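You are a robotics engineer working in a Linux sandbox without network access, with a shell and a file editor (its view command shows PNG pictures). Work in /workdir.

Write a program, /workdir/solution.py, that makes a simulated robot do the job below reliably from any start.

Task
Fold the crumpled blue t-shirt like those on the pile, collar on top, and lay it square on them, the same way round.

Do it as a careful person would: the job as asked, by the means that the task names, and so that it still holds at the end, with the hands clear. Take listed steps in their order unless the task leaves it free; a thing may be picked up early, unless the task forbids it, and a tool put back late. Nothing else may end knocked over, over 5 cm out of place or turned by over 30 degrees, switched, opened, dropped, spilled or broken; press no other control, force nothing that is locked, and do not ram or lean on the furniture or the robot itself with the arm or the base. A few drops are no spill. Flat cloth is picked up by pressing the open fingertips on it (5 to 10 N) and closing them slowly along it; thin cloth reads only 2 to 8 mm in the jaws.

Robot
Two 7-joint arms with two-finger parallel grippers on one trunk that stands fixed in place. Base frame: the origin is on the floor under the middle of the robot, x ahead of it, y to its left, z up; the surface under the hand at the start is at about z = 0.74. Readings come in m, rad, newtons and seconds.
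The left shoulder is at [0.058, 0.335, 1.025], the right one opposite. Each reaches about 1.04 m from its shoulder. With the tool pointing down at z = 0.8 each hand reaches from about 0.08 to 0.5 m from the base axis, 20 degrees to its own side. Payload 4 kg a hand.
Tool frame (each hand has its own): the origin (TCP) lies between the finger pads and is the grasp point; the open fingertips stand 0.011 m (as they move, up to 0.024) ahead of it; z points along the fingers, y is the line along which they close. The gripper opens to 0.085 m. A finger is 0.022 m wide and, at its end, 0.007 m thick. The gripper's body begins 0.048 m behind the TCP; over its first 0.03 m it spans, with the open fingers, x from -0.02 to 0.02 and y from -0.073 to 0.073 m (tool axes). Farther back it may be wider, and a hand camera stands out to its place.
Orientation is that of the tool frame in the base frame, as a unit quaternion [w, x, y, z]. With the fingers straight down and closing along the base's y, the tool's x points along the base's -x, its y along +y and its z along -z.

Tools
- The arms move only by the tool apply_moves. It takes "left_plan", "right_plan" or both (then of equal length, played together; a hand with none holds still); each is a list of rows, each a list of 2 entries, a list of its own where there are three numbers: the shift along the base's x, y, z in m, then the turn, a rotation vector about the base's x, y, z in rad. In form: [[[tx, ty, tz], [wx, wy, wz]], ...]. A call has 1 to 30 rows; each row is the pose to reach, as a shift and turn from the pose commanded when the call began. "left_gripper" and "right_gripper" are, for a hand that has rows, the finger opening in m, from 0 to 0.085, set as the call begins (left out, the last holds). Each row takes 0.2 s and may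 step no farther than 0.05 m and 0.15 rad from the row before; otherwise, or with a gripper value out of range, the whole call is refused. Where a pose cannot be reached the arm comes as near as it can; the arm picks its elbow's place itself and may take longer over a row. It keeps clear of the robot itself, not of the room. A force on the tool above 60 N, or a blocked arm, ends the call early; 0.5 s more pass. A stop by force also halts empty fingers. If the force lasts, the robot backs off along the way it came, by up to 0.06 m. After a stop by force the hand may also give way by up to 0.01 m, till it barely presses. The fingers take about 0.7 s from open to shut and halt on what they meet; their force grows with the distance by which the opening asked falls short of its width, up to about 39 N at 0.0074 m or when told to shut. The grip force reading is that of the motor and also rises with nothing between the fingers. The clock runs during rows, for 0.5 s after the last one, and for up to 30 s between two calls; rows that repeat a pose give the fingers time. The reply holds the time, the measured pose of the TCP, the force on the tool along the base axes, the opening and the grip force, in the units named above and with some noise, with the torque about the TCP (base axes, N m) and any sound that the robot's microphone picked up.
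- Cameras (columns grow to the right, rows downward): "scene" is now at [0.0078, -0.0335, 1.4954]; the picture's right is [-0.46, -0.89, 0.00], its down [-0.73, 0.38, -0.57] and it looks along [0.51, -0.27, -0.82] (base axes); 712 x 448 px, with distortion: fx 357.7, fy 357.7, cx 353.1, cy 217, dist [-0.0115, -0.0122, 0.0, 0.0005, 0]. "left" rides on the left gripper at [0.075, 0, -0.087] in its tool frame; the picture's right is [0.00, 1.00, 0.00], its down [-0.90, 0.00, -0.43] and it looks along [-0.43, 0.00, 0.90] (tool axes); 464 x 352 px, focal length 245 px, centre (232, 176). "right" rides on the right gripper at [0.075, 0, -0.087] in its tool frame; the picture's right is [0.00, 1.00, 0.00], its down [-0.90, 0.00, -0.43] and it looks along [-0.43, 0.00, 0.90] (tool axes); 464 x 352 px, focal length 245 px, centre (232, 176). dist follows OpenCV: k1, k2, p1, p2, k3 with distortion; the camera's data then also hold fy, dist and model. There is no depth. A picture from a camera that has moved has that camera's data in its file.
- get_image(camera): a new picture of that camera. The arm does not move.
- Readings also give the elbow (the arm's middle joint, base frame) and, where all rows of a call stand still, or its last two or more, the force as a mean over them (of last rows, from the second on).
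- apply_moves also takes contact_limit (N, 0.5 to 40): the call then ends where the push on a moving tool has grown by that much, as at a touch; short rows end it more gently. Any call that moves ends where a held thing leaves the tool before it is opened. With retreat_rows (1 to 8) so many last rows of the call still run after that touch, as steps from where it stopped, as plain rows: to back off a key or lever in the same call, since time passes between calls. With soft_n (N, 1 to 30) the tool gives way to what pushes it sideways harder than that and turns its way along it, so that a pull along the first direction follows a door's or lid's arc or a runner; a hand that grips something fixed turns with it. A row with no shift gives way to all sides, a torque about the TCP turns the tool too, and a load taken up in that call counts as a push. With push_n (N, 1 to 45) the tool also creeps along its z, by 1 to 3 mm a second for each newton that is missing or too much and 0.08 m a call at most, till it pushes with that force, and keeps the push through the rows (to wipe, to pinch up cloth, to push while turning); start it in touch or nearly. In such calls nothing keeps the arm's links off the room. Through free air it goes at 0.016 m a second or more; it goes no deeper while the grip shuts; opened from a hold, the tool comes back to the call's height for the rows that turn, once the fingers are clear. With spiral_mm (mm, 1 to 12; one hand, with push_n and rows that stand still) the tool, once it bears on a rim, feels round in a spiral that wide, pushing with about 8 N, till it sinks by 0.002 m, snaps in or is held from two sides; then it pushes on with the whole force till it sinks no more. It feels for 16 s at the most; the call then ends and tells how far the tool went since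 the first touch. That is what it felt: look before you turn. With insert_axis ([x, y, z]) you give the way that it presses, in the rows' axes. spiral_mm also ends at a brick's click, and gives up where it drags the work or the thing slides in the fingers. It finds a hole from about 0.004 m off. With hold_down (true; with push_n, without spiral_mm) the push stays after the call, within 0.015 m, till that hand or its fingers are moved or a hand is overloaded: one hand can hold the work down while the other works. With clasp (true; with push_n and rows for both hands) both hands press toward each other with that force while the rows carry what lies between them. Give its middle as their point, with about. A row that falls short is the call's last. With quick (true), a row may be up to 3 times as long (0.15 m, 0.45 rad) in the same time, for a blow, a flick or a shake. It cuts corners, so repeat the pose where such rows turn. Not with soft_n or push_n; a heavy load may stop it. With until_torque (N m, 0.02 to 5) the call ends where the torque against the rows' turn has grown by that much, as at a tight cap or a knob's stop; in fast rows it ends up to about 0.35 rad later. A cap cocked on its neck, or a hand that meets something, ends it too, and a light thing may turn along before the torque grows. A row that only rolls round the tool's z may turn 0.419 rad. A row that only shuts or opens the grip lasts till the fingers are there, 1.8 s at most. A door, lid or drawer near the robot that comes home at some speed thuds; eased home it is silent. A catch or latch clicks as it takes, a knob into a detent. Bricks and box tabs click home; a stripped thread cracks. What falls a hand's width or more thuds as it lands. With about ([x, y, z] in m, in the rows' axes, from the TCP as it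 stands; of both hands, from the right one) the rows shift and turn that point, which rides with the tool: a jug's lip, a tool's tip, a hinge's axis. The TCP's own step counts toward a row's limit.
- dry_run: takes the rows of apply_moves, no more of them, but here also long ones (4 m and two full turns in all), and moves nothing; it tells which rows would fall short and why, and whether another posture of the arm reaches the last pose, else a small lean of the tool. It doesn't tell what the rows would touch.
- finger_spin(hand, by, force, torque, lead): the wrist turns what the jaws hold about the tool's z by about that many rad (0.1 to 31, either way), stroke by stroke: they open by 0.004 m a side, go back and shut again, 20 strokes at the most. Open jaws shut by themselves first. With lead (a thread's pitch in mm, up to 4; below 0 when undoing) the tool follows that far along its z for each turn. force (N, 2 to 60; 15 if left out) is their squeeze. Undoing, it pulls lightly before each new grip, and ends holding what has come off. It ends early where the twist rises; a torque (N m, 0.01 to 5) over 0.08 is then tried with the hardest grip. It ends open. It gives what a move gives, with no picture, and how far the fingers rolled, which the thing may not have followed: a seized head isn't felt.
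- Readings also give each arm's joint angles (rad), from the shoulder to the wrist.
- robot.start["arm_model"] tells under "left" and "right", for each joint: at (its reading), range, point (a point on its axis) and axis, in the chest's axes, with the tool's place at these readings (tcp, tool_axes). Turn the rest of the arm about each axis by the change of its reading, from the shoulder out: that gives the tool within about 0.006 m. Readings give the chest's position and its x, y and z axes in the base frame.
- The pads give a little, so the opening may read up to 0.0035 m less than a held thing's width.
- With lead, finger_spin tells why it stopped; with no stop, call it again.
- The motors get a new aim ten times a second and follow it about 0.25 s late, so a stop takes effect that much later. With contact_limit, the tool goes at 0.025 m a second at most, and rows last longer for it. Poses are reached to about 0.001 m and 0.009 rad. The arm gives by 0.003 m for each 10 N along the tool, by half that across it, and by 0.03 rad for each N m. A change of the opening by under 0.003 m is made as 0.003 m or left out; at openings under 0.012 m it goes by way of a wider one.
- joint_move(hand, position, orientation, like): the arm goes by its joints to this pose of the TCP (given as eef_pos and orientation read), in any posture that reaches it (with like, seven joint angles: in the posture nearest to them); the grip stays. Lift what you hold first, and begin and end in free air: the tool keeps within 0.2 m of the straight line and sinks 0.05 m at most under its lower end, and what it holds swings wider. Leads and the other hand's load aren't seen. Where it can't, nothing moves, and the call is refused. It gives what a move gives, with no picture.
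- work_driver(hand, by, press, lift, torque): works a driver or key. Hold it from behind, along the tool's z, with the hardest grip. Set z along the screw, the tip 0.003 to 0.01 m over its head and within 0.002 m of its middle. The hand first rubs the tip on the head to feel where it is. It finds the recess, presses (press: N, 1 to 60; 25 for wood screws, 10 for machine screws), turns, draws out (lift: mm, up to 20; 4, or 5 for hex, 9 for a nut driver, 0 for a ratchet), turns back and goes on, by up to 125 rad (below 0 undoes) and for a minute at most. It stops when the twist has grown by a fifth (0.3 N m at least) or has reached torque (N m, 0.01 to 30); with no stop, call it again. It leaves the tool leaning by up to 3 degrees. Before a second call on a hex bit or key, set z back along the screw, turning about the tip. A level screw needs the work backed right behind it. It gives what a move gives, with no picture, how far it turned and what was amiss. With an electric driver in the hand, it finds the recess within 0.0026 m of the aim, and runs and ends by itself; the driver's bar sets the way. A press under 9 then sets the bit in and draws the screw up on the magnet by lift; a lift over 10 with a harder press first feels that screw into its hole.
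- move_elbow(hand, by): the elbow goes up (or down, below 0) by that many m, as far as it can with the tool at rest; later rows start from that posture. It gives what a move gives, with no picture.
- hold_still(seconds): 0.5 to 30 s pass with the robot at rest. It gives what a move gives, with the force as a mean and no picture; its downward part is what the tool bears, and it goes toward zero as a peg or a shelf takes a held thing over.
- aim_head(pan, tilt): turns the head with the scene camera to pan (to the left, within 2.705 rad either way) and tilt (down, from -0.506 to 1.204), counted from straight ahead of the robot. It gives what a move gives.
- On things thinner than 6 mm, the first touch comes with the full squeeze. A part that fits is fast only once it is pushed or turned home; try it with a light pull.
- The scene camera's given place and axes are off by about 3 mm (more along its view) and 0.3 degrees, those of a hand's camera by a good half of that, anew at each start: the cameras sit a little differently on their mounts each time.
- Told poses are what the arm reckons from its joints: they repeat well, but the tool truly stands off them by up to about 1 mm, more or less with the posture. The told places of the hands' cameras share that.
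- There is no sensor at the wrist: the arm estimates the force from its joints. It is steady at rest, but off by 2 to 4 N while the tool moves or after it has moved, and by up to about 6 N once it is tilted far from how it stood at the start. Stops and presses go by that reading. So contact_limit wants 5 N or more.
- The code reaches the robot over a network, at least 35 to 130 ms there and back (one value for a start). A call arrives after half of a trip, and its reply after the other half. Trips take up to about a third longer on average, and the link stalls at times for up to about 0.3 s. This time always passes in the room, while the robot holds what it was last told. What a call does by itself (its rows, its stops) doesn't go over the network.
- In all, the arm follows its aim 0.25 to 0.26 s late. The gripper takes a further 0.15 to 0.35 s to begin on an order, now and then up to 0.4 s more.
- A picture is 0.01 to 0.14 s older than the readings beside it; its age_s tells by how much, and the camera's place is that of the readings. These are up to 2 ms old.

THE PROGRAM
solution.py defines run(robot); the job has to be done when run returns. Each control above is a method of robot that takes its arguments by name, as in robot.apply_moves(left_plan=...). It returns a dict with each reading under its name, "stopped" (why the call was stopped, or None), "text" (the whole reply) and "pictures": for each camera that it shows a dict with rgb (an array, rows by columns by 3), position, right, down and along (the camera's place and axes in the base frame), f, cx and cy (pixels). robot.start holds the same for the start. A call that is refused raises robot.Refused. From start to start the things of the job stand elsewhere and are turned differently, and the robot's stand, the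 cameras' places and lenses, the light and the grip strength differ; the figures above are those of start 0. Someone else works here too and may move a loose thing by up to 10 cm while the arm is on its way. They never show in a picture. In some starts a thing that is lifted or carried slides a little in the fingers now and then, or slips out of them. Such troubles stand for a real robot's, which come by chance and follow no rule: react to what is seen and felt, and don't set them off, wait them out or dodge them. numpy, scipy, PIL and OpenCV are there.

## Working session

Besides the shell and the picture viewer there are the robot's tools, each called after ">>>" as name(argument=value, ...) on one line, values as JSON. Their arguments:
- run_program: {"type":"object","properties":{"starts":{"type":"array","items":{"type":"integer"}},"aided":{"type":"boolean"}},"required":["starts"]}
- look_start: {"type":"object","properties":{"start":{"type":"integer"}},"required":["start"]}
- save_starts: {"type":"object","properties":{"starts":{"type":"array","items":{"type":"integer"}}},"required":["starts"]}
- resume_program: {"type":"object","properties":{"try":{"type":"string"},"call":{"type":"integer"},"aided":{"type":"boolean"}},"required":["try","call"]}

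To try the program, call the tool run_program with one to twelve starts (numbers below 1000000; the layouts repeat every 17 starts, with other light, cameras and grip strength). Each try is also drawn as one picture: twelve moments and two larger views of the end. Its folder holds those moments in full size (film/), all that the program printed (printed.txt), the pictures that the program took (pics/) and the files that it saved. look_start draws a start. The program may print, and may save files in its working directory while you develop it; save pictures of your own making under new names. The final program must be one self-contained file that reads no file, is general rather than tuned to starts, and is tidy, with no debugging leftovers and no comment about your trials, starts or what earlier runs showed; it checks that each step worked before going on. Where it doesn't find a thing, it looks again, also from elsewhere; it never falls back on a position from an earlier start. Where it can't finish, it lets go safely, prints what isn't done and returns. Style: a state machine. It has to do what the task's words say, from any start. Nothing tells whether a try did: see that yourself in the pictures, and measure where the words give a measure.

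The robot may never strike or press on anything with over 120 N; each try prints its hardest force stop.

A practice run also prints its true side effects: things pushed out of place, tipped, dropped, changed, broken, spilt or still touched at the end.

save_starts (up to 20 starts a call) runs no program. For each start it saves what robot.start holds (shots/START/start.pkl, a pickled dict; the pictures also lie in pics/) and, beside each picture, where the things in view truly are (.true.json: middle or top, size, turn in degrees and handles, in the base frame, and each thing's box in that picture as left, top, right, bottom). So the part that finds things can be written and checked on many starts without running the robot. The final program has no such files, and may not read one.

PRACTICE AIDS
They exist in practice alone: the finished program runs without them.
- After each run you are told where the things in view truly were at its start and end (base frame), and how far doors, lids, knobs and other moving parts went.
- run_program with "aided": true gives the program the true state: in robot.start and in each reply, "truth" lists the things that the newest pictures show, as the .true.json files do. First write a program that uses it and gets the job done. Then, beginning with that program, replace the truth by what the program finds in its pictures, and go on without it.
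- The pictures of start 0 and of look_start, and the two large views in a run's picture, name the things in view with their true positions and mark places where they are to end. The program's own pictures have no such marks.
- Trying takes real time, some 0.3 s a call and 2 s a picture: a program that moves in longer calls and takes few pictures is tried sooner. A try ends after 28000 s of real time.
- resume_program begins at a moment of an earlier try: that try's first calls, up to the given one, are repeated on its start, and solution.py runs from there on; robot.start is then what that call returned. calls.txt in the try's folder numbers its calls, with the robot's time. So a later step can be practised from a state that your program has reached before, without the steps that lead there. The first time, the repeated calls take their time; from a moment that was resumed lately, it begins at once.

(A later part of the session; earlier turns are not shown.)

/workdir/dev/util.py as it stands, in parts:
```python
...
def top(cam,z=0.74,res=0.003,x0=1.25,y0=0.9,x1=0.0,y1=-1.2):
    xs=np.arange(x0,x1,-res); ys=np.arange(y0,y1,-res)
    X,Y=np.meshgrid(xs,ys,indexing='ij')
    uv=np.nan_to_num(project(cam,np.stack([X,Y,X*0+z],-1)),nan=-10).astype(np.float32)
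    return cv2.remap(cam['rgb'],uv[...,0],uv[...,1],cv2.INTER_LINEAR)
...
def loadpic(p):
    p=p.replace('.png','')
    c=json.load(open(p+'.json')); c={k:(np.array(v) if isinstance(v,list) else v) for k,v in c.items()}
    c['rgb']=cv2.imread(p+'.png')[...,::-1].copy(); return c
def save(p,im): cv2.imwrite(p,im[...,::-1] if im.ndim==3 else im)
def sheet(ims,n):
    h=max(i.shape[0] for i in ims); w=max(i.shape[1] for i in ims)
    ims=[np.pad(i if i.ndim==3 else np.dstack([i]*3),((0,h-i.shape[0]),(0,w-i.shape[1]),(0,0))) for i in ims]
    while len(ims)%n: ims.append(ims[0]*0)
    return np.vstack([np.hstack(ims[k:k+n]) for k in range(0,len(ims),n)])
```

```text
start 9: the program crashed; ended at 43 s after 17 calls; force stops 0; side effects: work shirt is still touched; picture: runs/004_start9/film.png
truly, at the start (base frame, m): blue work t-shirt middle [0.372, -0.434, 0.782], its own corners (two of the hem, then the upper outer ends) [[0.307, -0.485, 0.741], [0.401, -0.461, 0.799], [0.33, -0.552, 0.741], [0.339, -0.422, 0.741]], the middle of its top edge [0.387, -0.519, 0.742], 14% lying open; folded blue t-shirt middle [0.514, -0.774, 0.769], turned -82.0 degrees; folded blue t-shirt middle [0.519, -0.773, 0.749], turned -84.0 degrees
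truly, at the end (base frame, m): blue work t-shirt middle [0.58, -0.062, 1.395], its own corners (two of the hem, then the upper outer ends) [[0.584, -0.089, 1.309], [0.591, -0.079, 1.545], [0.576, -0.105, 1.412], [0.56, -0.039, 1.067]], the middle of its top edge [0.588, -0.158, 1.281], 8% lying open
1]
left joints allow a turn about the tool's z of: [4.189, -4.189]
chest position: [-0.0001, 0.0, 1.0248]
chest axes: [[1.0, 0.0, 0.0], [0.0, 1.0, 0.0], [0.0, 0.0, 1.0]]
head pan, tilt: [-0.243, 0.932]
stopped in row 2 (left hand): the force on the tool changed by as much as was asked; the commanded pose now lies on the row's line, as far along as the tool got
#9 hold_still real 1.7 t=23.9 stop=None [0.389, 0.0982, 0.7626] F[-0.9, -0.2, 0.5] w0.0403 g0.3 | [0.5405, -0.3284, 1.3728] F[-0.7, -2.0, -1.1] w0.0851 g0.0
#10 apply_moves real 1.3 t=25.3 stop=None [0.389, 0.0984, 0.9407] F[-0.1, -1.2, 0.1] w0.0851 g0.0 | [0.5404, -0.3283, 1.3728] F[-1.5, -2.2, 0.2] w0.0851 g0.1
#11 apply_moves real 4.2 t=30.1 stop=None [0.5397, 0.0976, 1.0987] F[0.2, -0.2, -3.1] w0.0851 g0.1 | [0.5405, -0.3284, 1.3728] F[-0.8, -1.2, 0.0] w0.0851 g0.0
#12 apply_moves real 3.5 t=32.9 stop=None [0.5396, 0.0974, 1.0988] F[0.7, 0.5, -2.4] w0.0851 g0.0 | [0.371, -0.4344, 0.9298] F[0.9, 0.3, -1.0] w0.0851 g0.3
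#13 apply_moves real 33.5 t=34.3 stop=None [0.5395, 0.0975, 1.0988] F[1.2, 0.8, -2.1] w0.0851 g0.1 | [0.3732, -0.434, 0.7911] F[-0.1, 0.1, 2.8] w0.0851 g0.2
#14 apply_moves real 186.6 t=37.7 stop=None [0.5395, 0.0976, 1.0988] F[1.0, 0.8, -1.6] w0.0851 g0.1 | [0.374, -0.4334, 0.793] F[0.8, 2.7, 6.1] w0.0125 g33.5
#15 apply_moves real 122.1 t=42.4 stop=None [0.4911, 0.0675, 0.8702] F[-0.3, 0.1, -2.2] w0.0851 g0.0 | [0.5398, -0.0823, 1.5463] F[-2.8, -1.4, -2.2] w0.0118 g30.2
#16 get_image real 2.8 t=42.4 stop=None [0.4911, 0.0675, 0.8702] F[-0.3, 0.1, -2.2] w0.0851 g0.0 | [0.5398, -0.0823, 1.5463] F[-2.8, -1.4, -2.2] w0.0118 g30.2
    {'name': 'blue work t-shirt', 'centre': [0.58, -0.06, 1.395], 'corners': [[0.661, -0.14, 1.191], [0.627, 0.025, 1.294], [0.502, -0.009, 1.439], [0.529, -0.13, 1.485]], 'top_z': 1.589, 'own_corners': [[0.586, -0.086, 1.308], [0.591, -0.079, 1.545], [0.577, -0.104, 1.412], [0.563, -0.03, 1.067]], 'lies_open': 0.08, 'neck': [0.589, -0.159, 1.282]}
#17 get_image real 3.6 t=42.4 stop=None [0.4911, 0.0675, 0.8702] F[-0.3, 0.1, -2.2] w0.0851 g0.0 | [0.5398, -0.0823, 1.5463] F[-2.8, -1.4, -2.2] w0.0118 g30.2
    {'name': 'blue work t-shirt', 'centre': [0.58, -0.062, 1.395], 'corners': [[0.664, -0.143, 1.193], [0.626, 0.022, 1.292], [0.502, -0.009, 1.438], [0.529, -0.13, 1.486]], 'top_z': 1.589, 'own_corners': [[0.585, -0.088, 1.309], [0.591, -0.079, 1.545], [0.576, -0.105, 1.412], [0.562, -0.037, 1.067]], 'lies_open': 0.08, 'neck': [0.589, -0.157, 1.281]}
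no tip

start 11: the program crashed; ended at 40 s after 17 calls; force stops 0; side effects: work shirt is still touched; picture: runs/004_start11/film.png
truly, at the start (base frame, m): blue work t-shirt middle [0.425, -0.253, 0.782], its own corners (two of the hem, then the upper outer ends) [[0.358, -0.302, 0.741], [0.453, -0.28, 0.799], [0.378, -0.369, 0.741], [0.392, -0.239, 0.741]], the middle of its top edge [0.436, -0.338, 0.742], 14% lying open; folded blue t-shirt middle [0.571, -0.662, 0.769], turned -89.0 degrees; folded blue t-shirt middle [0.577, -0.669, 0.749], turned -91.0 degrees
truly, at the end (base frame, m): blue work t-shirt middle [0.566, 0.017, 1.372], its own corners (two of the hem, then the upper outer ends) [[0.554, 0.011, 1.548], [0.59, 0.012, 1.532], [0.551, 0.017, 1.521], [0.564, -0.02, 1.069]], the middle of its top edge [0.513, -0.057, 1.196], 6% lying open
0.3391, 1.4411]
left joints allow a turn about the tool's z of: [4.189, -4.189]
chest position: [0.0001, 0.0001, 1.0248]
chest axes: [[1.0, 0.0, 0.0], [0.0, 1.0, 0.0], [0.0, 0.0, 1.0]]
head pan, tilt: [-0.127, 0.929]
stopped in row 2 (left hand): the force on the tool changed by as much as was asked; the commanded pose now lies on the row's line, as far along as the tool got
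#9 hold_still real 1.8 t=22.8 stop=None [0.4519, 0.209, 0.7618] F[-0.1, 0.6, -1.3] w0.0396 g0.1 | [0.5405, -0.3285, 1.3726] F[1.2, 5.9, -3.0] w0.0851 g0.0
#10 apply_moves real 1.4 t=24.2 stop=None [0.4512, 0.2094, 0.9407] F[0.6, 1.8, -0.3] w0.0851 g0.1 | [0.5404, -0.3284, 1.3726] F[0.5, 6.2, -1.8] w0.0851 g0.1
#11 apply_moves real 3.4 t=27.9 stop=None [0.5407, 0.18, 1.0997] F[-1.2, 0.6, -0.1] w0.0851 g0.0 | [0.5406, -0.3285, 1.3725] F[0.6, 3.6, -2.6] w0.0851 g0.0
#12 apply_moves real 3.3 t=30.9 stop=None [0.5407, 0.1798, 1.0996] F[-1.4, 1.2, -0.4] w0.0851 g0.0 | [0.3615, -0.3118, 0.9296] F[0.3, 2.8, 0.4] w0.0851 g0.1
#13 apply_moves real 14.6 t=32.2 stop=None [0.5406, 0.1798, 1.0995] F[-2.4, 1.4, -0.3] w0.0851 g0.0 | [0.3623, -0.3118, 0.765] F[1.0, 1.8, 1.5] w0.0851 g0.1
#14 apply_moves real 113.0 t=35.5 stop=None [0.5406, 0.1799, 1.0996] F[-2.2, 1.4, -0.6] w0.0851 g0.0 | [0.3639, -0.3119, 0.7679] F[1.9, -0.1, 7.1] w0.0104 g25.0
#15 apply_moves real 137.5 t=39.8 stop=None [0.4903, 0.1498, 0.8704] F[-0.8, 0.0, -0.8] w0.0851 g0.1 | [0.5389, -0.0003, 1.5469] F[1.3, 4.7, -4.8] w0.0095 g22.5
#16 get_image real 2.9 t=39.8 stop=None [0.4903, 0.1498, 0.8704] F[-0.8, 0.0, -0.8] w0.0851 g0.1 | [0.5389, -0.0003, 1.5469] F[1.3, 4.7, -4.8] w0.0095 g22.5
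    {'name': 'blue work t-shirt', 'centre': [0.569, 0.022, 1.372], 'corners': [[0.637, -0.004, 1.359], [0.602, 0.102, 1.421], [0.491, 0.062, 1.416], [0.485, -0.042, 1.251]], 'top_z': 1.59, 'own_corners': [[0.554, 0.011, 1.548], [0.59, 0.013, 1.532], [0.551, 0.018, 1.521], [0.576, -0.005, 1.068]], 'lies_open': 0.06, 'neck': [0.521, -0.046, 1.193]}
#17 get_image real 3.5 t=39.8 stop=None [0.4903, 0.1498, 0.8704] F[-0.8, 0.0, -0.8] w0.0851 g0.1 | [0.5389, -0.0003, 1.5469] F[1.3, 4.7, -4.8] w0.0095 g22.5
    {'name': 'blue work t-shirt', 'centre': [0.566, 0.017, 1.372], 'corners': [[0.633, -0.009, 1.357], [0.601, 0.099, 1.419], [0.49, 0.061, 1.416], [0.479, -0.046, 1.253]], 'top_z': 1.59, 'own_corners': [[0.554, 0.011, 1.548], [0.59, 0.012, 1.532], [0.551, 0.017, 1.521], [0.565, -0.018, 1.069]], 'lies_open': 0.06, 'neck': [0.513, -0.055, 1.195]}
no tip

start 12: the program crashed; ended at 38 s after 17 calls; force stops 0; side effects: work shirt is still touched; picture: runs/004_start12/film.png
truly, at the start (base frame, m): blue work t-shirt middle [0.407, -0.006, 0.782], its own corners (two of the hem, then the upper outer ends) [[0.33, -0.035, 0.741], [0.427, -0.04, 0.799], [0.331, -0.106, 0.741], [0.379, 0.016, 0.741]], the middle of its top edge [0.396, -0.091, 0.742], 14% lying open; folded blue t-shirt middle [0.569, -0.401, 0.769], turned -92.0 degrees; folded blue t-shirt middle [0.574, -0.412, 0.749], turned -94.0 degrees
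truly, at the end (base frame, m): blue work t-shirt middle [0.583, 0.107, 1.423], its own corners (two of the hem, then the upper outer ends) [[0.572, 0.156, 1.307], [0.585, 0.083, 1.49], [0.569, 0.036, 1.337], [0.56, 0.158, 1.163]], the middle of its top edge [0.583, 0.125, 1.247], 7% lying open
_elbow: [-0.003, -0.335, 1.441]
left joints allow a turn about the tool's z of: [4.189, -4.189]
chest position: [0.0, 0.0001, 1.0249]
chest axes: [[1.0, 0.0, 0.0], [0.0, 1.0, 0.0], [0.0, 0.0, 1.0]]
head pan, tilt: [0.112, 0.929]
stopped in row 2 (left hand): the force on the tool changed by as much as was asked; the commanded pose now lies on the row's line, as far along as the tool got
#9 hold_still real 1.6 t=23.2 stop=None [0.3913, 0.4611, 0.7626] F[0.3, -2.3, 1.3] w0.0403 g0.0 | [0.5402, -0.3285, 1.3728] F[2.7, -1.0, -0.1] w0.0851 g0.0
#10 apply_moves real 1.2 t=24.6 stop=None [0.392, 0.4612, 0.9411] F[1.3, -2.8, -1.7] w0.0851 g0.1 | [0.5401, -0.3285, 1.3728] F[1.6, -1.5, -0.1] w0.0851 g0.1
#11 apply_moves real 2.8 t=27.8 stop=None [0.5404, 0.2507, 1.0991] F[2.4, -1.3, -3.0] w0.0851 g0.2 | [0.5402, -0.3284, 1.3728] F[1.2, -1.4, -0.8] w0.0851 g0.0
#12 apply_moves real 3.6 t=30.9 stop=None [0.5405, 0.251, 1.0987] F[0.8, -2.7, -1.2] w0.0851 g0.0 | [0.4071, 0.0248, 0.9294] F[2.2, -2.0, -1.2] w0.0851 g0.0
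#13 apply_moves real 14.7 t=32.1 stop=None [0.5404, 0.2509, 1.0988] F[1.7, -2.0, -0.9] w0.0851 g0.1 | [0.407, 0.0237, 0.8231] F[1.5, -3.1, 1.7] w0.0851 g0.1
#14 apply_moves real 102.7 t=34.8 stop=None [0.5404, 0.2509, 1.0987] F[1.7, -2.3, -1.0] w0.0851 g0.1 | [0.407, 0.0237, 0.8232] F[1.9, -1.2, 0.7] w0.0104 g20.9
#15 apply_moves real 112.9 t=38.2 stop=None [0.4897, 0.2204, 0.8706] F[3.4, -2.0, -0.4] w0.0851 g0.0 | [0.5402, 0.0704, 1.5498] F[0.6, -1.2, -3.0] w0.01 g19.7
#16 get_image real 2.9 t=38.2 stop=None [0.4897, 0.2204, 0.8706] F[3.4, -2.0, -0.4] w0.0851 g0.0 | [0.5402, 0.0704, 1.5498] F[0.6, -1.2, -3.0] w0.01 g19.7
    {'name': 'blue work t-shirt', 'centre': [0.581, 0.106, 1.423], 'corners': [[0.674, 0.119, 1.212], [0.523, 0.169, 1.178], [0.511, 0.051, 1.528], [0.6, 0.022, 1.34]], 'top_z': 1.628, 'own_corners': [[0.567, 0.154, 1.307], [0.584, 0.083, 1.49], [0.564, 0.033, 1.338], [0.552, 0.161, 1.165]], 'lies_open': 0.07, 'neck': [0.575, 0.122, 1.247]}
#17 get_image real 3.6 t=38.2 stop=None [0.4897, 0.2204, 0.8706] F[3.4, -2.0, -0.4] w0.0851 g0.0 | [0.5402, 0.0704, 1.5498] F[0.6, -1.2, -3.0] w0.01 g19.7
    {'name': 'blue work t-shirt', 'centre': [0.583, 0.107, 1.423], 'corners': [[0.679, 0.123, 1.203], [0.533, 0.172, 1.579], [0.511, 0.051, 1.528], [0.637, 0.039, 1.28]], 'top_z': 1.628, 'own_corners': [[0.572, 0.156, 1.307], [0.585, 0.083, 1.49], [0.569, 0.035, 1.338], [0.559, 0.158, 1.163]], 'lies_open': 0.07, 'neck': [0.583, 0.125, 1.247]}
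no tip

start 14: the program crashed; ended at 41 s after 17 calls; force stops 0; side effects: work shirt is still touched; picture: runs/004_start14/film.png
truly, at the start (base frame, m): blue work t-shirt middle [0.536, -0.19, 0.782], its own corners (two of the hem, then the upper outer ends) [[0.457, -0.216, 0.741], [0.554, -0.225, 0.799], [0.456, -0.287, 0.741], [0.509, -0.167, 0.741]], the middle of its top edge [0.52, -0.274, 0.742], 14% lying open; folded blue t-shirt middle [0.598, -0.564, 0.769], turned -97.0 degrees
truly, at the end (base frame, m): blue work t-shirt middle [0.582, 0.024, 1.417], its own corners (two of the hem, then the upper outer ends) [[0.571, 0.046, 1.299], [0.568, 0.018, 1.548], [0.542, -0.01, 1.397], [0.599, 0.056, 1.116]], the middle of its top edge [0.564, 0.027, 1.294], 6% lying open
-0.3361, 1.441]
left joints allow a turn about the tool's z of: [4.014, -4.014]
chest position: [0.0002, -0.0, 1.0247]
chest axes: [[1.0, 0.0, 0.0], [0.0, 1.0, 0.0], [0.0, 0.0, 1.0]]
head pan, tilt: [-0.086, 0.93]
stopped in row 2 (left hand): the force on the tool changed by as much as was asked; the commanded pose now lies on the row's line, as far along as the tool got
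#9 hold_still real 1.8 t=24.1 stop=None [0.4889, 0.2507, 0.7624] F[-0.6, 2.4, 1.7] w0.04 g0.0 | [0.5402, -0.3289, 1.3728] F[-1.2, 0.3, -1.7] w0.0852 g0.1
#10 apply_moves real 1.7 t=26.0 stop=None [0.4871, 0.2512, 0.9399] F[0.2, 0.5, 0.5] w0.0848 g0.0 | [0.5402, -0.3288, 1.3728] F[-1.3, 0.3, -1.7] w0.0852 g0.0
#11 apply_moves real 3.1 t=29.6 stop=None [0.5397, 0.1798, 1.1001] F[-2.6, 0.9, -2.6] w0.0848 g0.1 | [0.5402, -0.3287, 1.3729] F[-0.7, 1.4, -0.9] w0.0852 g0.0
#12 apply_moves real 3.2 t=32.4 stop=None [0.5402, 0.1798, 1.0999] F[-3.7, -0.1, -1.8] w0.0848 g0.0 | [0.5364, -0.1899, 0.9297] F[-0.5, 0.9, -1.2] w0.0852 g0.1
#13 apply_moves real 29.7 t=33.8 stop=None [0.54, 0.1797, 1.0999] F[-3.2, -0.7, -1.4] w0.0848 g0.1 | [0.5357, -0.19, 0.7911] F[-2.1, 0.5, 2.1] w0.0852 g0.9
#14 apply_moves real 163.3 t=36.7 stop=None [0.54, 0.1797, 1.0999] F[-3.3, -0.7, -1.4] w0.0848 g0.1 | [0.536, -0.1898, 0.7932] F[-1.8, 1.9, 5.4] w0.0132 g34.6
#15 apply_moves real 113.1 t=40.3 stop=None [0.4907, 0.1508, 0.8702] F[-4.0, 0.6, -0.3] w0.0848 g0.0 | [0.5399, -0.0007, 1.5471] F[-2.6, 1.6, -2.2] w0.012 g32.2
#16 get_image real 3.8 t=40.3 stop=None [0.4907, 0.1508, 0.8702] F[-4.0, 0.6, -0.3] w0.0848 g0.0 | [0.5399, -0.0007, 1.5471] F[-2.6, 1.6, -2.2] w0.012 g32.2
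    {'name': 'blue work t-shirt', 'centre': [0.583, 0.021, 1.417], 'corners': [[0.646, 0.084, 1.486], [0.553, 0.113, 1.524], [0.514, -0.026, 1.579], [0.626, -0.059, 1.193]], 'top_z': 1.607, 'own_corners': [[0.574, 0.042, 1.298], [0.568, 0.018, 1.548], [0.543, -0.012, 1.397], [0.6, 0.044, 1.116]], 'lies_open': 0.06, 'neck': [0.568, 0.024, 1.293]}
#17 get_image real 3.8 t=40.3 stop=None [0.4907, 0.1508, 0.8702] F[-4.0, 0.6, -0.3] w0.0848 g0.0 | [0.5399, -0.0007, 1.5471] F[-2.6, 1.6, -2.2] w0.012 g32.2
    {'name': 'blue work t-shirt', 'centre': [0.582, 0.023, 1.417], 'corners': [[0.645, 0.085, 1.486], [0.551, 0.113, 1.524], [0.514, -0.026, 1.579], [0.623, -0.053, 1.191]], 'top_z': 1.607, 'own_corners': [[0.571, 0.044, 1.299], [0.568, 0.018, 1.548], [0.542, -0.011, 1.397], [0.599, 0.052, 1.116]], 'lies_open': 0.06, 'neck': [0.565, 0.026, 1.294]}
no tip

start 16: the program crashed; ended at 43 s after 17 calls; force stops 0; side effects: work shirt is still touched; picture: runs/004_start16/film.png
truly, at the start (base frame, m): blue work t-shirt middle [0.336, -0.244, 0.782], its own corners (two of the hem, then the upper outer ends) [[0.266, -0.289, 0.741], [0.363, -0.273, 0.799], [0.283, -0.358, 0.741], [0.304, -0.229, 0.741]], the middle of its top edge [0.342, -0.33, 0.742], 14% lying open; folded blue t-shirt middle [0.475, -0.558, 0.769], turned -100.0 degrees; folded blue t-shirt middle [0.477, -0.567, 0.749], turned -102.0 degrees
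truly, at the end (base frame, m): blue work t-shirt middle [0.533, -0.007, 1.326], its own corners (two of the hem, then the upper outer ends) [[0.461, 0.056, 1.212], [0.47, -0.04, 1.349], [0.559, -0.073, 1.187], [0.551, 0.06, 1.069]], the middle of its top edge [0.471, 0.008, 1.152], 9% lying open
elbow: [-0.0018, -0.3391, 1.4408]
left joints allow a turn about the tool's z of: [4.363, -4.363]
chest position: [0.0, -0.0, 1.0248]
chest axes: [[1.0, 0.0, 0.0], [0.0, 1.0, 0.0], [0.0, 0.0, 1.0]]
head pan, tilt: [-0.059, 0.93]
stopped in row 2 (left hand): the force on the tool changed by as much as was asked; the commanded pose now lies on the row's line, as far along as the tool got
#9 hold_still real 1.6 t=24.0 stop=None [0.341, 0.2961, 0.7625] F[2.3, -0.1, 1.9] w0.0403 g0.0 | [0.5402, -0.3292, 1.3723] F[-0.3, -1.4, 1.7] w0.0851 g0.2
#10 apply_moves real 1.6 t=25.9 stop=None [0.341, 0.2958, 0.9394] F[2.5, 0.8, 0.5] w0.0851 g0.1 | [0.5402, -0.3292, 1.3723] F[-0.3, -0.4, 1.9] w0.0851 g0.1
#11 apply_moves real 3.0 t=29.6 stop=None [0.5405, 0.1806, 1.101] F[1.8, -0.1, 1.3] w0.0851 g0.0 | [0.5402, -0.3291, 1.3723] F[-0.5, -0.6, 0.9] w0.0851 g0.1
#12 apply_moves real 4.0 t=33.6 stop=None [0.5403, 0.1803, 1.1006] F[1.9, 0.0, 0.8] w0.0851 g0.1 | [0.3094, -0.1285, 0.9295] F[1.1, 1.1, 0.9] w0.0851 g0.0
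#13 apply_moves real 13.4 t=34.9 stop=None [0.5403, 0.1803, 1.1006] F[1.3, -0.3, 1.4] w0.0851 g0.0 | [0.3095, -0.1282, 0.7641] F[-0.1, -0.5, 1.5] w0.0851 g0.4
#14 apply_moves real 110.3 t=38.6 stop=None [0.5403, 0.1802, 1.1006] F[1.2, -0.4, 1.4] w0.0851 g0.0 | [0.31, -0.128, 0.7649] F[0.0, 0.4, 1.4] w0.0089 g20.9
#15 apply_moves real 133.5 t=42.9 stop=None [0.4904, 0.1499, 0.8701] F[1.4, 1.8, 0.5] w0.0851 g0.1 | [0.54, 0.0002, 1.5499] F[-0.5, -0.6, -1.0] w0.0089 g20.0
#16 get_image real 4.5 t=42.9 stop=None [0.4904, 0.1499, 0.8701] F[1.4, 1.8, 0.5] w0.0851 g0.1 | [0.54, 0.0002, 1.5499] F[-0.5, -0.6, -1.0] w0.0089 g20.0
    {'name': 'blue work t-shirt', 'centre': [0.534, -0.004, 1.327], 'corners': [[0.638, -0.055, 1.124], [0.579, 0.08, 1.094], [0.452, 0.054, 1.232], [0.482, -0.091, 1.207]], 'top_z': 1.577, 'own_corners': [[0.459, 0.057, 1.213], [0.471, -0.039, 1.349], [0.563, -0.067, 1.186], [0.559, 0.08, 1.071]], 'lies_open': 0.09, 'neck': [0.471, 0.011, 1.152]}
#17 get_image real 3.9 t=42.9 stop=None [0.4904, 0.1499, 0.8701] F[1.4, 1.8, 0.5] w0.0851 g0.1 | [0.54, 0.0002, 1.5499] F[-0.5, -0.6, -1.0] w0.0089 g20.0
    {'name': 'blue work t-shirt', 'centre': [0.533, -0.007, 1.326], 'corners': [[0.636, -0.064, 1.125], [0.573, 0.064, 1.092], [0.452, 0.053, 1.231], [0.477, -0.092, 1.208]], 'top_z': 1.577, 'own_corners': [[0.46, 0.056, 1.212], [0.469, -0.041, 1.349], [0.56, -0.072, 1.187], [0.553, 0.063, 1.069]], 'lies_open': 0.09, 'neck': [0.47, 0.008, 1.152]}
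no tip
```

```bash
cd /workdir; grep -E '^#|TIP|LENG|HOLD|PAIR|SHORT' runs/004_start6/printed.txt | grep -v get_image| sed -n '10,200p' | sed -E 's/apply_moves/mv/; s/stop=None//; s/([0-9]\.[0-9]{3})[0-9]+/\1/g; s/, /,/g' | cut -c1-170; ls runs/004_start6/pics | grep png | tr '\n' ' '; cd dev; python3 -c "
from util import *
import glob
fs=sorted(glob.glob('../runs/004_start6/pics/*scene.png'))[1:]
ims=[loadpic(f)['rgb'][:,90:620] for f in fs]
ims.append(loadpic(sorted(glob.glob('../runs/004_start15/pics/*right.png'))[-1])['rgb'])
ims.append(loadpic(sorted(glob.glob('../runs/004_start15/pics/*scene.png'))[-1])['rgb'][:,90:620])
save('/tmp/t.png',sheet(ims,4))"
```

```text
#12 mv real 3.8 t=33.4  [0.540,0.341,1.100] F[2.9,-2.4,0.8] w0.084 g0.0 | [0.392,-0.020,0.929] F[1.4,1.4,1.3] w0.085 g0.0
#13 mv real 8.7 t=34.9  [0.540,0.341,1.100] F[3.5,-2.2,0.5] w0.084 g0.0 | [0.393,-0.020,0.764] F[1.1,1.4,1.1] w0.085 g0.4
#14 mv real 79.7 t=38.7  [0.540,0.341,1.1] F[3.6,-1.9,0.6] w0.084 g0.1 | [0.392,-0.020,0.765] F[0.2,1.7,4.2] w0.004 g33.6
#15 mv real 125.4 t=43.0  [0.49,0.310,0.869] F[1.8,-1.6,-0.3] w0.084 g0.0 | [0.541,0.160,1.548] F[1.3,-0.9,-0.3] w0.003 g32.5
TIP [0.541 0.190 0.925     ] [0.045 0.08 ]
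#18 mv real 26.6 t=45.0  [0.541,0.190,0.954] F[2.8,-0.5,-0.8] w0.084 g0.1 | [0.540,0.160,1.548] F[2.0,-0.9,0.2] w0.003 g33.2
#19 mv real 78.9 t=50.6  [0.541,0.191,0.955] F[1.6,-0.2,0.4] w0.003 g13.7 | [0.540,0.160,1.548] F[2.0,-0.8,-0.1] w0.003 g32.7
LENGTH 0.593
#21 mv real 46.4 t=53.5  [0.539,0.341,1.399] F[2.4,-1.3,-1.3] w0.003 g14.0 | [0.539,-0.019,1.250] F[1.3,0.6,0.1] w0.003 g32.4
#23 mv real 54.8 t=57.6  [0.539,0.160,1.759] F[2.1,-3.1,-1.4] w0.003 g13.8 | [0.49,0.010,0.870] F[1.2,-1.3,0.1] w0.085 g0.0
TIP [0.544 0.222   0.99     ] [0.05 0.07]
#26 mv real 14.6 t=60.7  [0.540,0.160,1.759] F[3.0,-2.9,-2.0] w0.003 g13.9 | [0.544,0.222,1.018] F[1.7,1.7,1.3] w0.085 g0.1
#27 mv real 18.8 t=64.5  [0.540,0.160,1.759] F[3.0,-2.9,-2.1] w0.003 g14.1 | [0.544,0.221,1.019] F[2.0,1.6,1.4] w0.001 g35.2
LENGTH 0.742
HOLD left 0 2
#29 mv real 32.1 t=68.2  [0.499,0.580,1.400] F[0.9,-1.9,1.5] w0.003 g14.0 | [0.500,-0.130,1.399] F[2.2,0.3,-1.6] w0.001 g35.9
#31 mv real 33.1 t=72.3  [0.840,0.582,0.802] F[0.9,0.1,1.9] w0.003 g13.3 | [0.841,-0.051,0.802] F[-0.1,-0.1,1.1] w0.001 g35.5
#32 mv real 14.4 t=74.2  [0.840,0.581,0.8] F[0.7,-0.5,0.3] w0.060 g0.0 | [0.840,-0.049,0.800] F[1.2,-0.2,-0.6] w0.060 g0.1
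#33 mv real 12.2 t=75.7  [0.820,0.582,0.960] F[2.4,-0.5,1.1] w0.060 g0.0 | [0.820,-0.049,0.960] F[-0.8,0.3,0.6] w0.060 g0.1
#34 joint_move real 3.4 t=79.3  [0.539,0.328,1.372] F[3.0,-1.0,0.2] w0.060 g0.1 | [0.821,-0.049,0.960] F[-1.0,0.7,0.6] w0.060 g0.0
#35 joint_move real 4.6 t=82.9  [0.54,0.328,1.372] F[4.1,-0.6,1.0] w0.060 g0.0 | [0.54,-0.328,1.373] F[2.6,0.2,-0.3] w0.060 g0.1
PAIR (2,3) [array([0.375,0.335,0.746]),array([ 0.864,-0.037, 0.749])]
#39 mv real 4.9 t=87.8  [0.403,0.324,0.830] F[-1.2,0.9,0.5] w0.060 g0.0 | [0.848,-0.012,0.830] F[1.2,1.2,-0.7] w0.060 g0.0
#40 mv real 4.3 t=88.9  [0.403,0.325,0.760] F[-2.1,1.2,5.1] w0.060 g1.4 | [0.847,-0.012,0.762] F[0.7,1.1,5.1] w0.060 g0.5
#41 mv real 9.6 t=89.9  [0.403,0.325,0.760] F[-2.3,1.8,5.9] w0.060 g1.2 | [0.847,-0.012,0.762] F[-2.3,0.0,7.3] w0.060 g1.8
#42 mv real 49.6 t=95.5  [0.404,0.326,0.766] F[0.2,0.6,6.8] w0.004 g11.6 | [0.849,-0.012,0.767] F[1.2,-0.1,8.4] w0.004 g5.0
#45 mv real 33.2 t=99.0  [0.552,0.652,1.416] F[-0.6,-10.6,-1.6] w0.004 g37.1 | [0.544,-0.071,1.411] F[1.1,11.5,-1.6] w0.003 g36.7
#47 mv real 43.1 t=103.8  [0.889,0.658,0.784] F[0.5,-10.2,-2.1] w0.004 g37.1 | [0.893,-0.074,0.795] F[1.7,12.5,0.3] w0.003 g37.1
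#48 mv real 32.7 t=107.6  [0.892,0.651,0.789] F[1.4,-0.2,0.9] w0.059 g0.0 | [0.891,-0.066,0.798] F[0.8,-0.9,-0.1] w0.059 g0.0
#49 mv real 2.1 t=109.1  [0.867,0.669,0.951] F[2.8,-0.4,1.1] w0.059 g0.1 | [0.873,-0.085,0.948] F[1.0,0.7,-0.9] w0.059 g0.1
SHORT right [ 0.871      -0.066      0.958      0.318 -1.570  0.        ] 
#50 joint_move real 2.6 t=112.9  [0.540,0.328,1.372] F[3.1,-1.5,1.5] w0.059 g0.0 | [0.873,-0.085,0.948] F[1.1,0.5,-1.0] w0.059 g0.0
#51 joint_move real 2.4 t=116.6  [0.540,0.328,1.372] F[2.3,-2.6,0.3] w0.059 g0.2 | [0.540,-0.328,1.372] F[2.9,-0.1,-0.2] w0.059 g0.2
PAIR (0,1) [array([0.462,0.581,0.742]),array([0.444,0.119,0.742])]
#55 mv real 3.8 t=121.5  [0.486,0.562,0.830] F[0.8,0.8,-0.5] w0.059 g0.0 | [0.470,0.134,0.830] F[-0.4,0.2,0.4] w0.059 g0.0
#56 mv real 3.4 t=122.6  [0.484,0.561,0.760] F[0.8,2.3,4.1] w0.059 g1.0 | [0.469,0.135,0.762] F[0.2,0.9,4.9] w0.060 g1.5
#57 mv real 6.8 t=123.6  [0.484,0.561,0.760] F[0.0,1.4,6.0] w0.060 g1.9 | [0.469,0.135,0.762] F[0.0,0.6,6.5] w0.060 g0.8
#58 mv real 54.9 t=129.2  [0.485,0.560,0.766] F[0.2,-1.6,6.7] w0.004 g10.0 | [0.469,0.137,0.767] F[0.6,3.6,6.9] w0.005 g7.6
#61 mv real 33.7 t=132.5  [0.551,0.510,1.514] F[3.2,-4.6,-1.1] w0.004 g9.3 | [0.548,0.069,1.513] F[1.7,2.3,-0.8] w0.004 g5.2
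#63 mv real 44.7 t=137.8  [0.889,0.511,0.795] F[2.3,-1.9,0.9] w0.004 g8.4 | [0.890,0.071,0.789] F[1.3,1.7,0.0] w0.004 g4.9
#64 mv real 13.3 t=140.1  [0.889,0.512,0.791] F[2.5,-0.1,0.6] w0.059 g0.1 | [0.891,0.069,0.790] F[0.3,-0.3,2.1] w0.059 g0.1
#65 mv real 2.9 t=142.3  [0.869,0.513,0.951] F[2.0,-0.7,1.2] w0.059 g0.1 | [0.871,0.069,0.949] F[0.7,1.9,1.4] w0.059 g0.0
#66 joint_move real 3.0 t=145.9  [0.540,0.328,1.372] F[3.9,-2.7,0.5] w0.059 g0.0 | [0.871,0.069,0.948] F[0.7,1.7,0.8] w0.059 g0.1
#67 joint_move real 3.5 t=150.6  [0.540,0.328,1.372] F[2.3,-2.3,-0.5] w0.059 g0.1 | [0.541,-0.329,1.372] F[1.6,-0.5,-0.5] w0.059 g0.0
000_left.png 000_right.png 000_scene.png 006_scene.png 007_left.png 008_right.png 021_scene.png 022_left.png 026_left.png 028_scene.png 030_scene.png 031_right.png 035_right.png 037_scene.png 045_scene.png 046_left.png 047_right.png 054_left.png 055_right.png 057_scene.png 065_scene.png 066_left.png 067_right.png 073_left.png 074_right.png 077_scene.png 085_scene.png 086_left.png 087_right.png 
```

View /tmp/t.png

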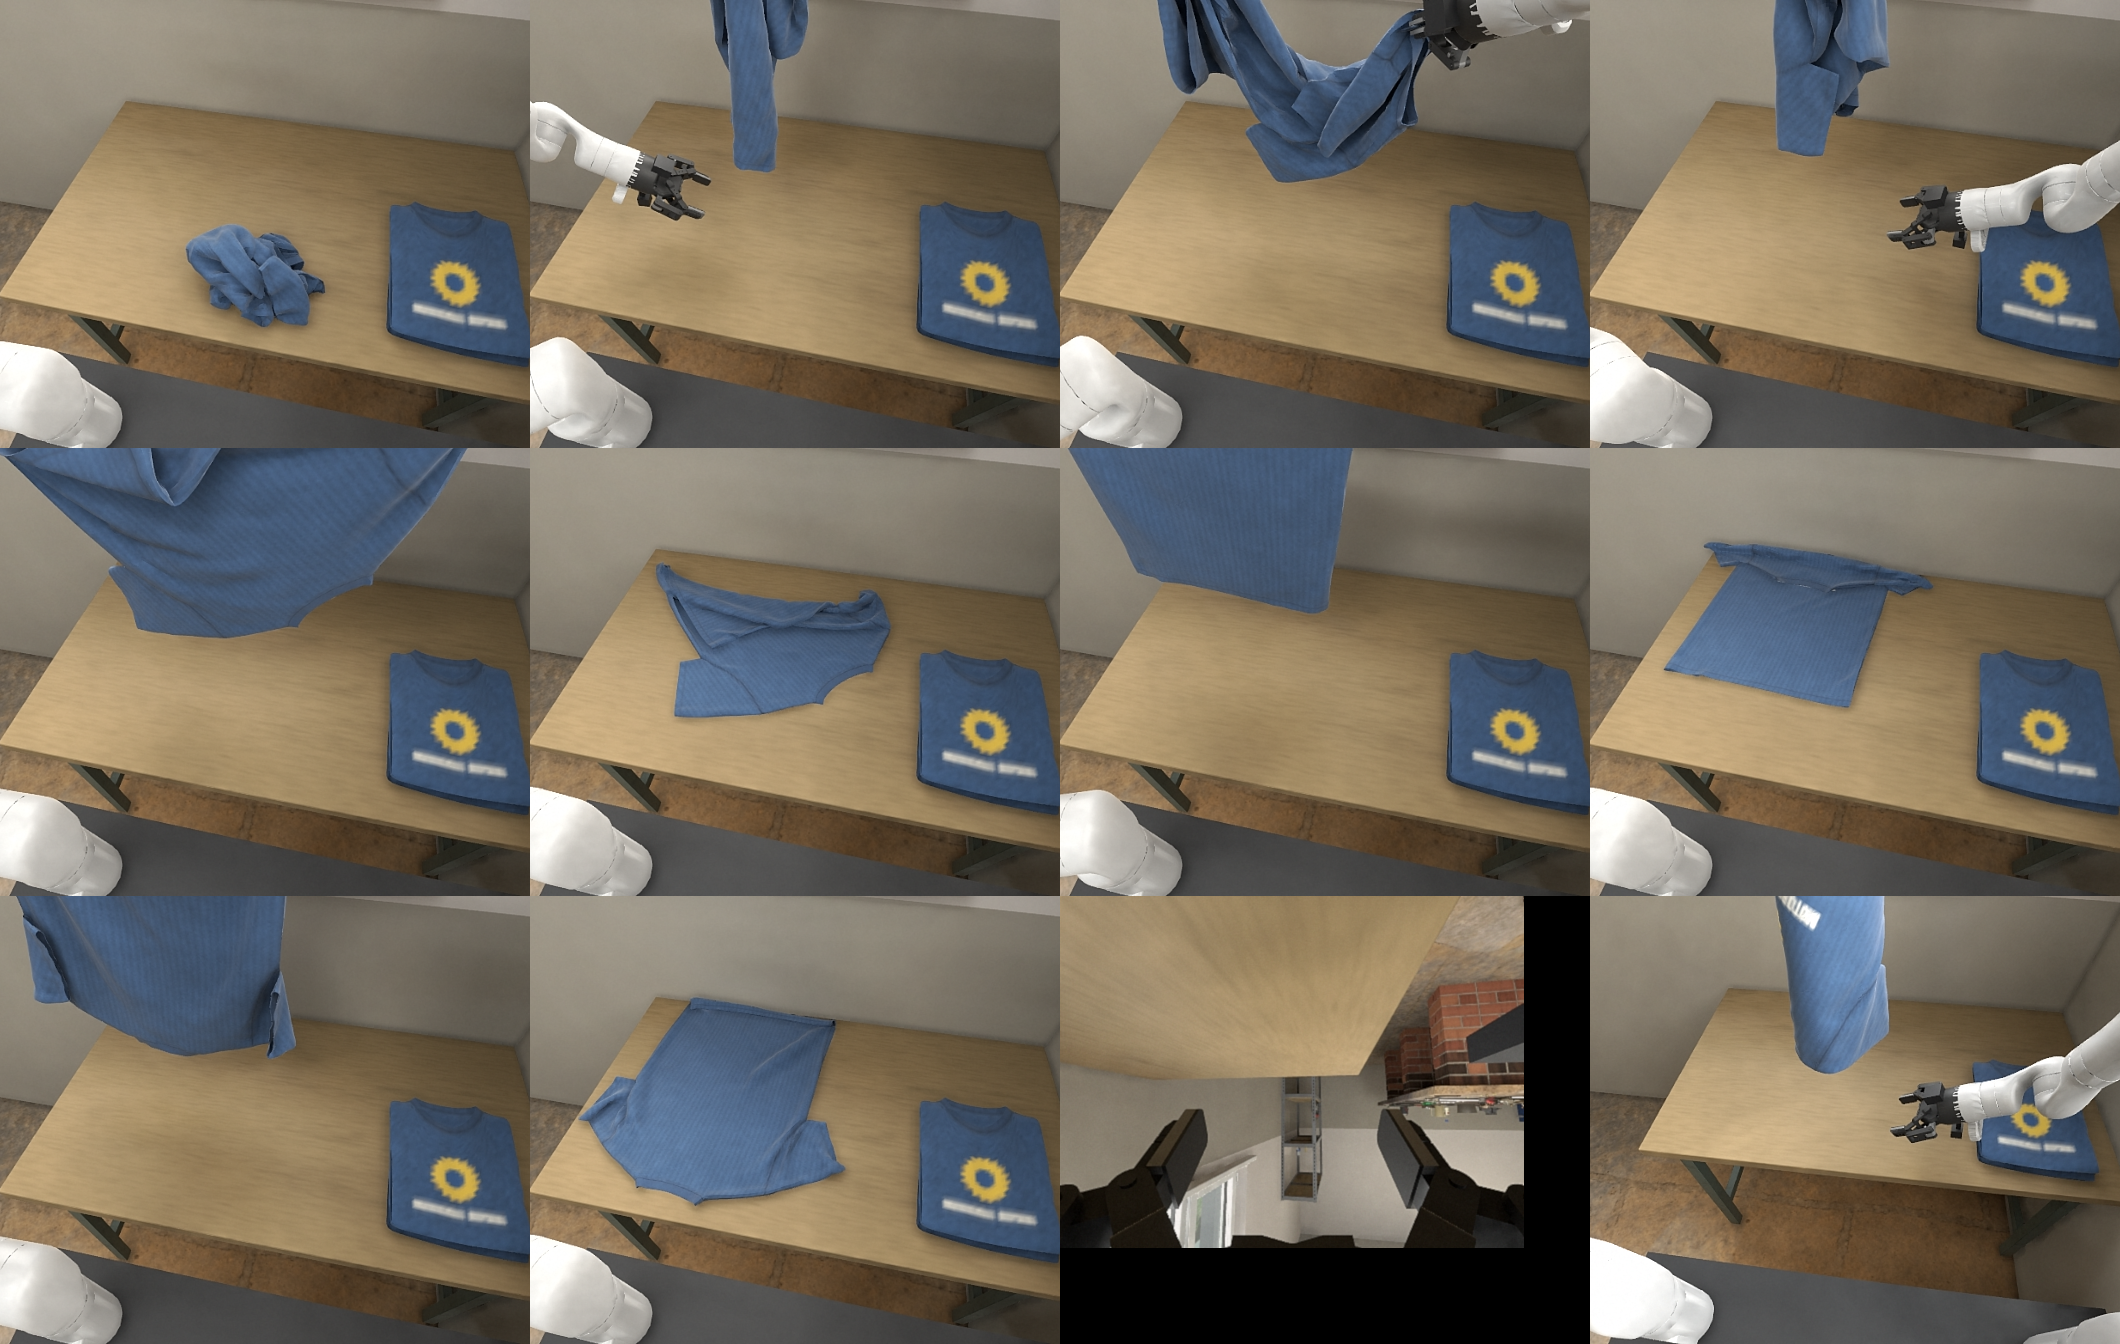

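```bash
cd /workdir/dev; cat >> util.py <<'E'
def tv(cam,x0,x1,y0,y1,res=0.0015,z=0.743,g=True):
    im=top(cam,z,res,x1,y1,x0,y0).copy()
    if g:
        for x in np.arange(np.ceil(x0*10),x1*10)/10:
            for y in np.arange(np.ceil(y0*10),y1*10)/10:
                cv2.circle(im,(int(round((y1-y)/res)),int(round((x1-x)/res))),1,(255,0,0),-1)
                cv2.putText(im,f'{y:.1f}',(int((y1-y)/res)-10,10),0,0.35,(255,255,0),1)
            cv2.putText(im,f'{x:.1f}',(0,int((x1-x)/res)+4),0,0.35,(255,255,0),1)
    return im
E
python3 -c "
from util import *
d='../runs/004_start6/pics/'
ims=[tv(loadpic(d+f),0.25,1.0,-0.15,0.72,0.0013) for f in ['045_scene','065_scene','085_scene']]
ims+=[tv(loadpic(d+'085_scene'),0.25,0.75,-0.6,-0.02,0.00087,z=0.775)]
ims+=[cv2.resize(loadpic(d+f)['rgb'],None,fx=1.4,fy=1.4) for f in ['073_left','086_left']]
save('/tmp/t.png',sheet(ims,3))"; grep own_corners ../runs/004_start6/printed.txt | sed 's/.*own_corners//' | uniq | tail -12
```

```text
': [[0.571, 0.354, 1.376], [0.499, 0.35, 1.123], [0.502, 0.113, 1.053], [0.545, 0.187, 0.891]], 'lies_open': 0.15, 'neck': [0.534, -0.014, 1.186]}
': [[0.563, 0.143, 1.785], [0.545, 0.11, 1.387], [0.483, 0.193, 1.019], [0.492, 0.126, 1.221]], 'lies_open': 0.08, 'neck': [0.572, 0.144, 1.076]}
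': [[0.563, 0.143, 1.785], [0.549, 0.122, 1.386], [0.493, 0.213, 1.019], [0.494, 0.155, 1.222]], 'lies_open': 0.08, 'neck': [0.569, 0.16, 1.076]}
': [[0.564, 0.143, 1.785], [0.581, 0.123, 1.388], [0.541, 0.21, 1.033], [0.528, 0.142, 1.217]], 'lies_open': 0.08, 'neck': [0.597, 0.161, 1.076]}
': [[0.533, 0.596, 1.383], [0.458, 0.268, 1.331], [0.485, -0.138, 1.41], [0.494, 0.351, 0.899]], 'lies_open': 0.16, 'neck': [0.486, 0.006, 1.056]}
': [[0.857, 0.58, 0.747], [0.58, 0.345, 0.746], [0.864, -0.037, 0.749], [0.375, 0.335, 0.746]], 'lies_open': 0.56, 'neck': [0.541, -0.001, 0.742]}
': [[0.856, 0.58, 0.747], [0.577, 0.348, 0.746], [0.85, -0.014, 0.741], [0.378, 0.334, 0.761]], 'lies_open': 0.54, 'neck': [0.536, 0.01, 0.742]}
': [[0.614, 0.565, 0.938], [0.596, 0.123, 0.929], [0.552, -0.068, 1.387], [0.544, 0.647, 1.391]], 'lies_open': 0.12, 'neck': [0.551, 0.322, 1.325]}
': [[0.462, 0.581, 0.742], [0.444, 0.119, 0.742], [0.877, -0.028, 0.745], [0.915, 0.662, 0.766]], 'lies_open': 0.73, 'neck': [0.823, 0.32, 0.746]}
': [[0.466, 0.58, 0.748], [0.456, 0.12, 0.746], [0.877, -0.031, 0.744], [0.915, 0.662, 0.768]], 'lies_open': 0.7, 'neck': [0.819, 0.319, 0.746]}
': [[0.556, 0.514, 1.484], [0.565, 0.077, 1.485], [0.54, 0.087, 0.974], [0.561, 0.552, 1.016]], 'lies_open': 0.1, 'neck': [0.588, 0.36, 0.892]}
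': [[0.891, 0.515, 0.75], [0.887, 0.063, 0.758], [0.416, -0.005, 0.755], [0.436, 0.614, 0.76]], 'lies_open': 0.89, 'neck': [0.306, 0.348, 0.742]}
```

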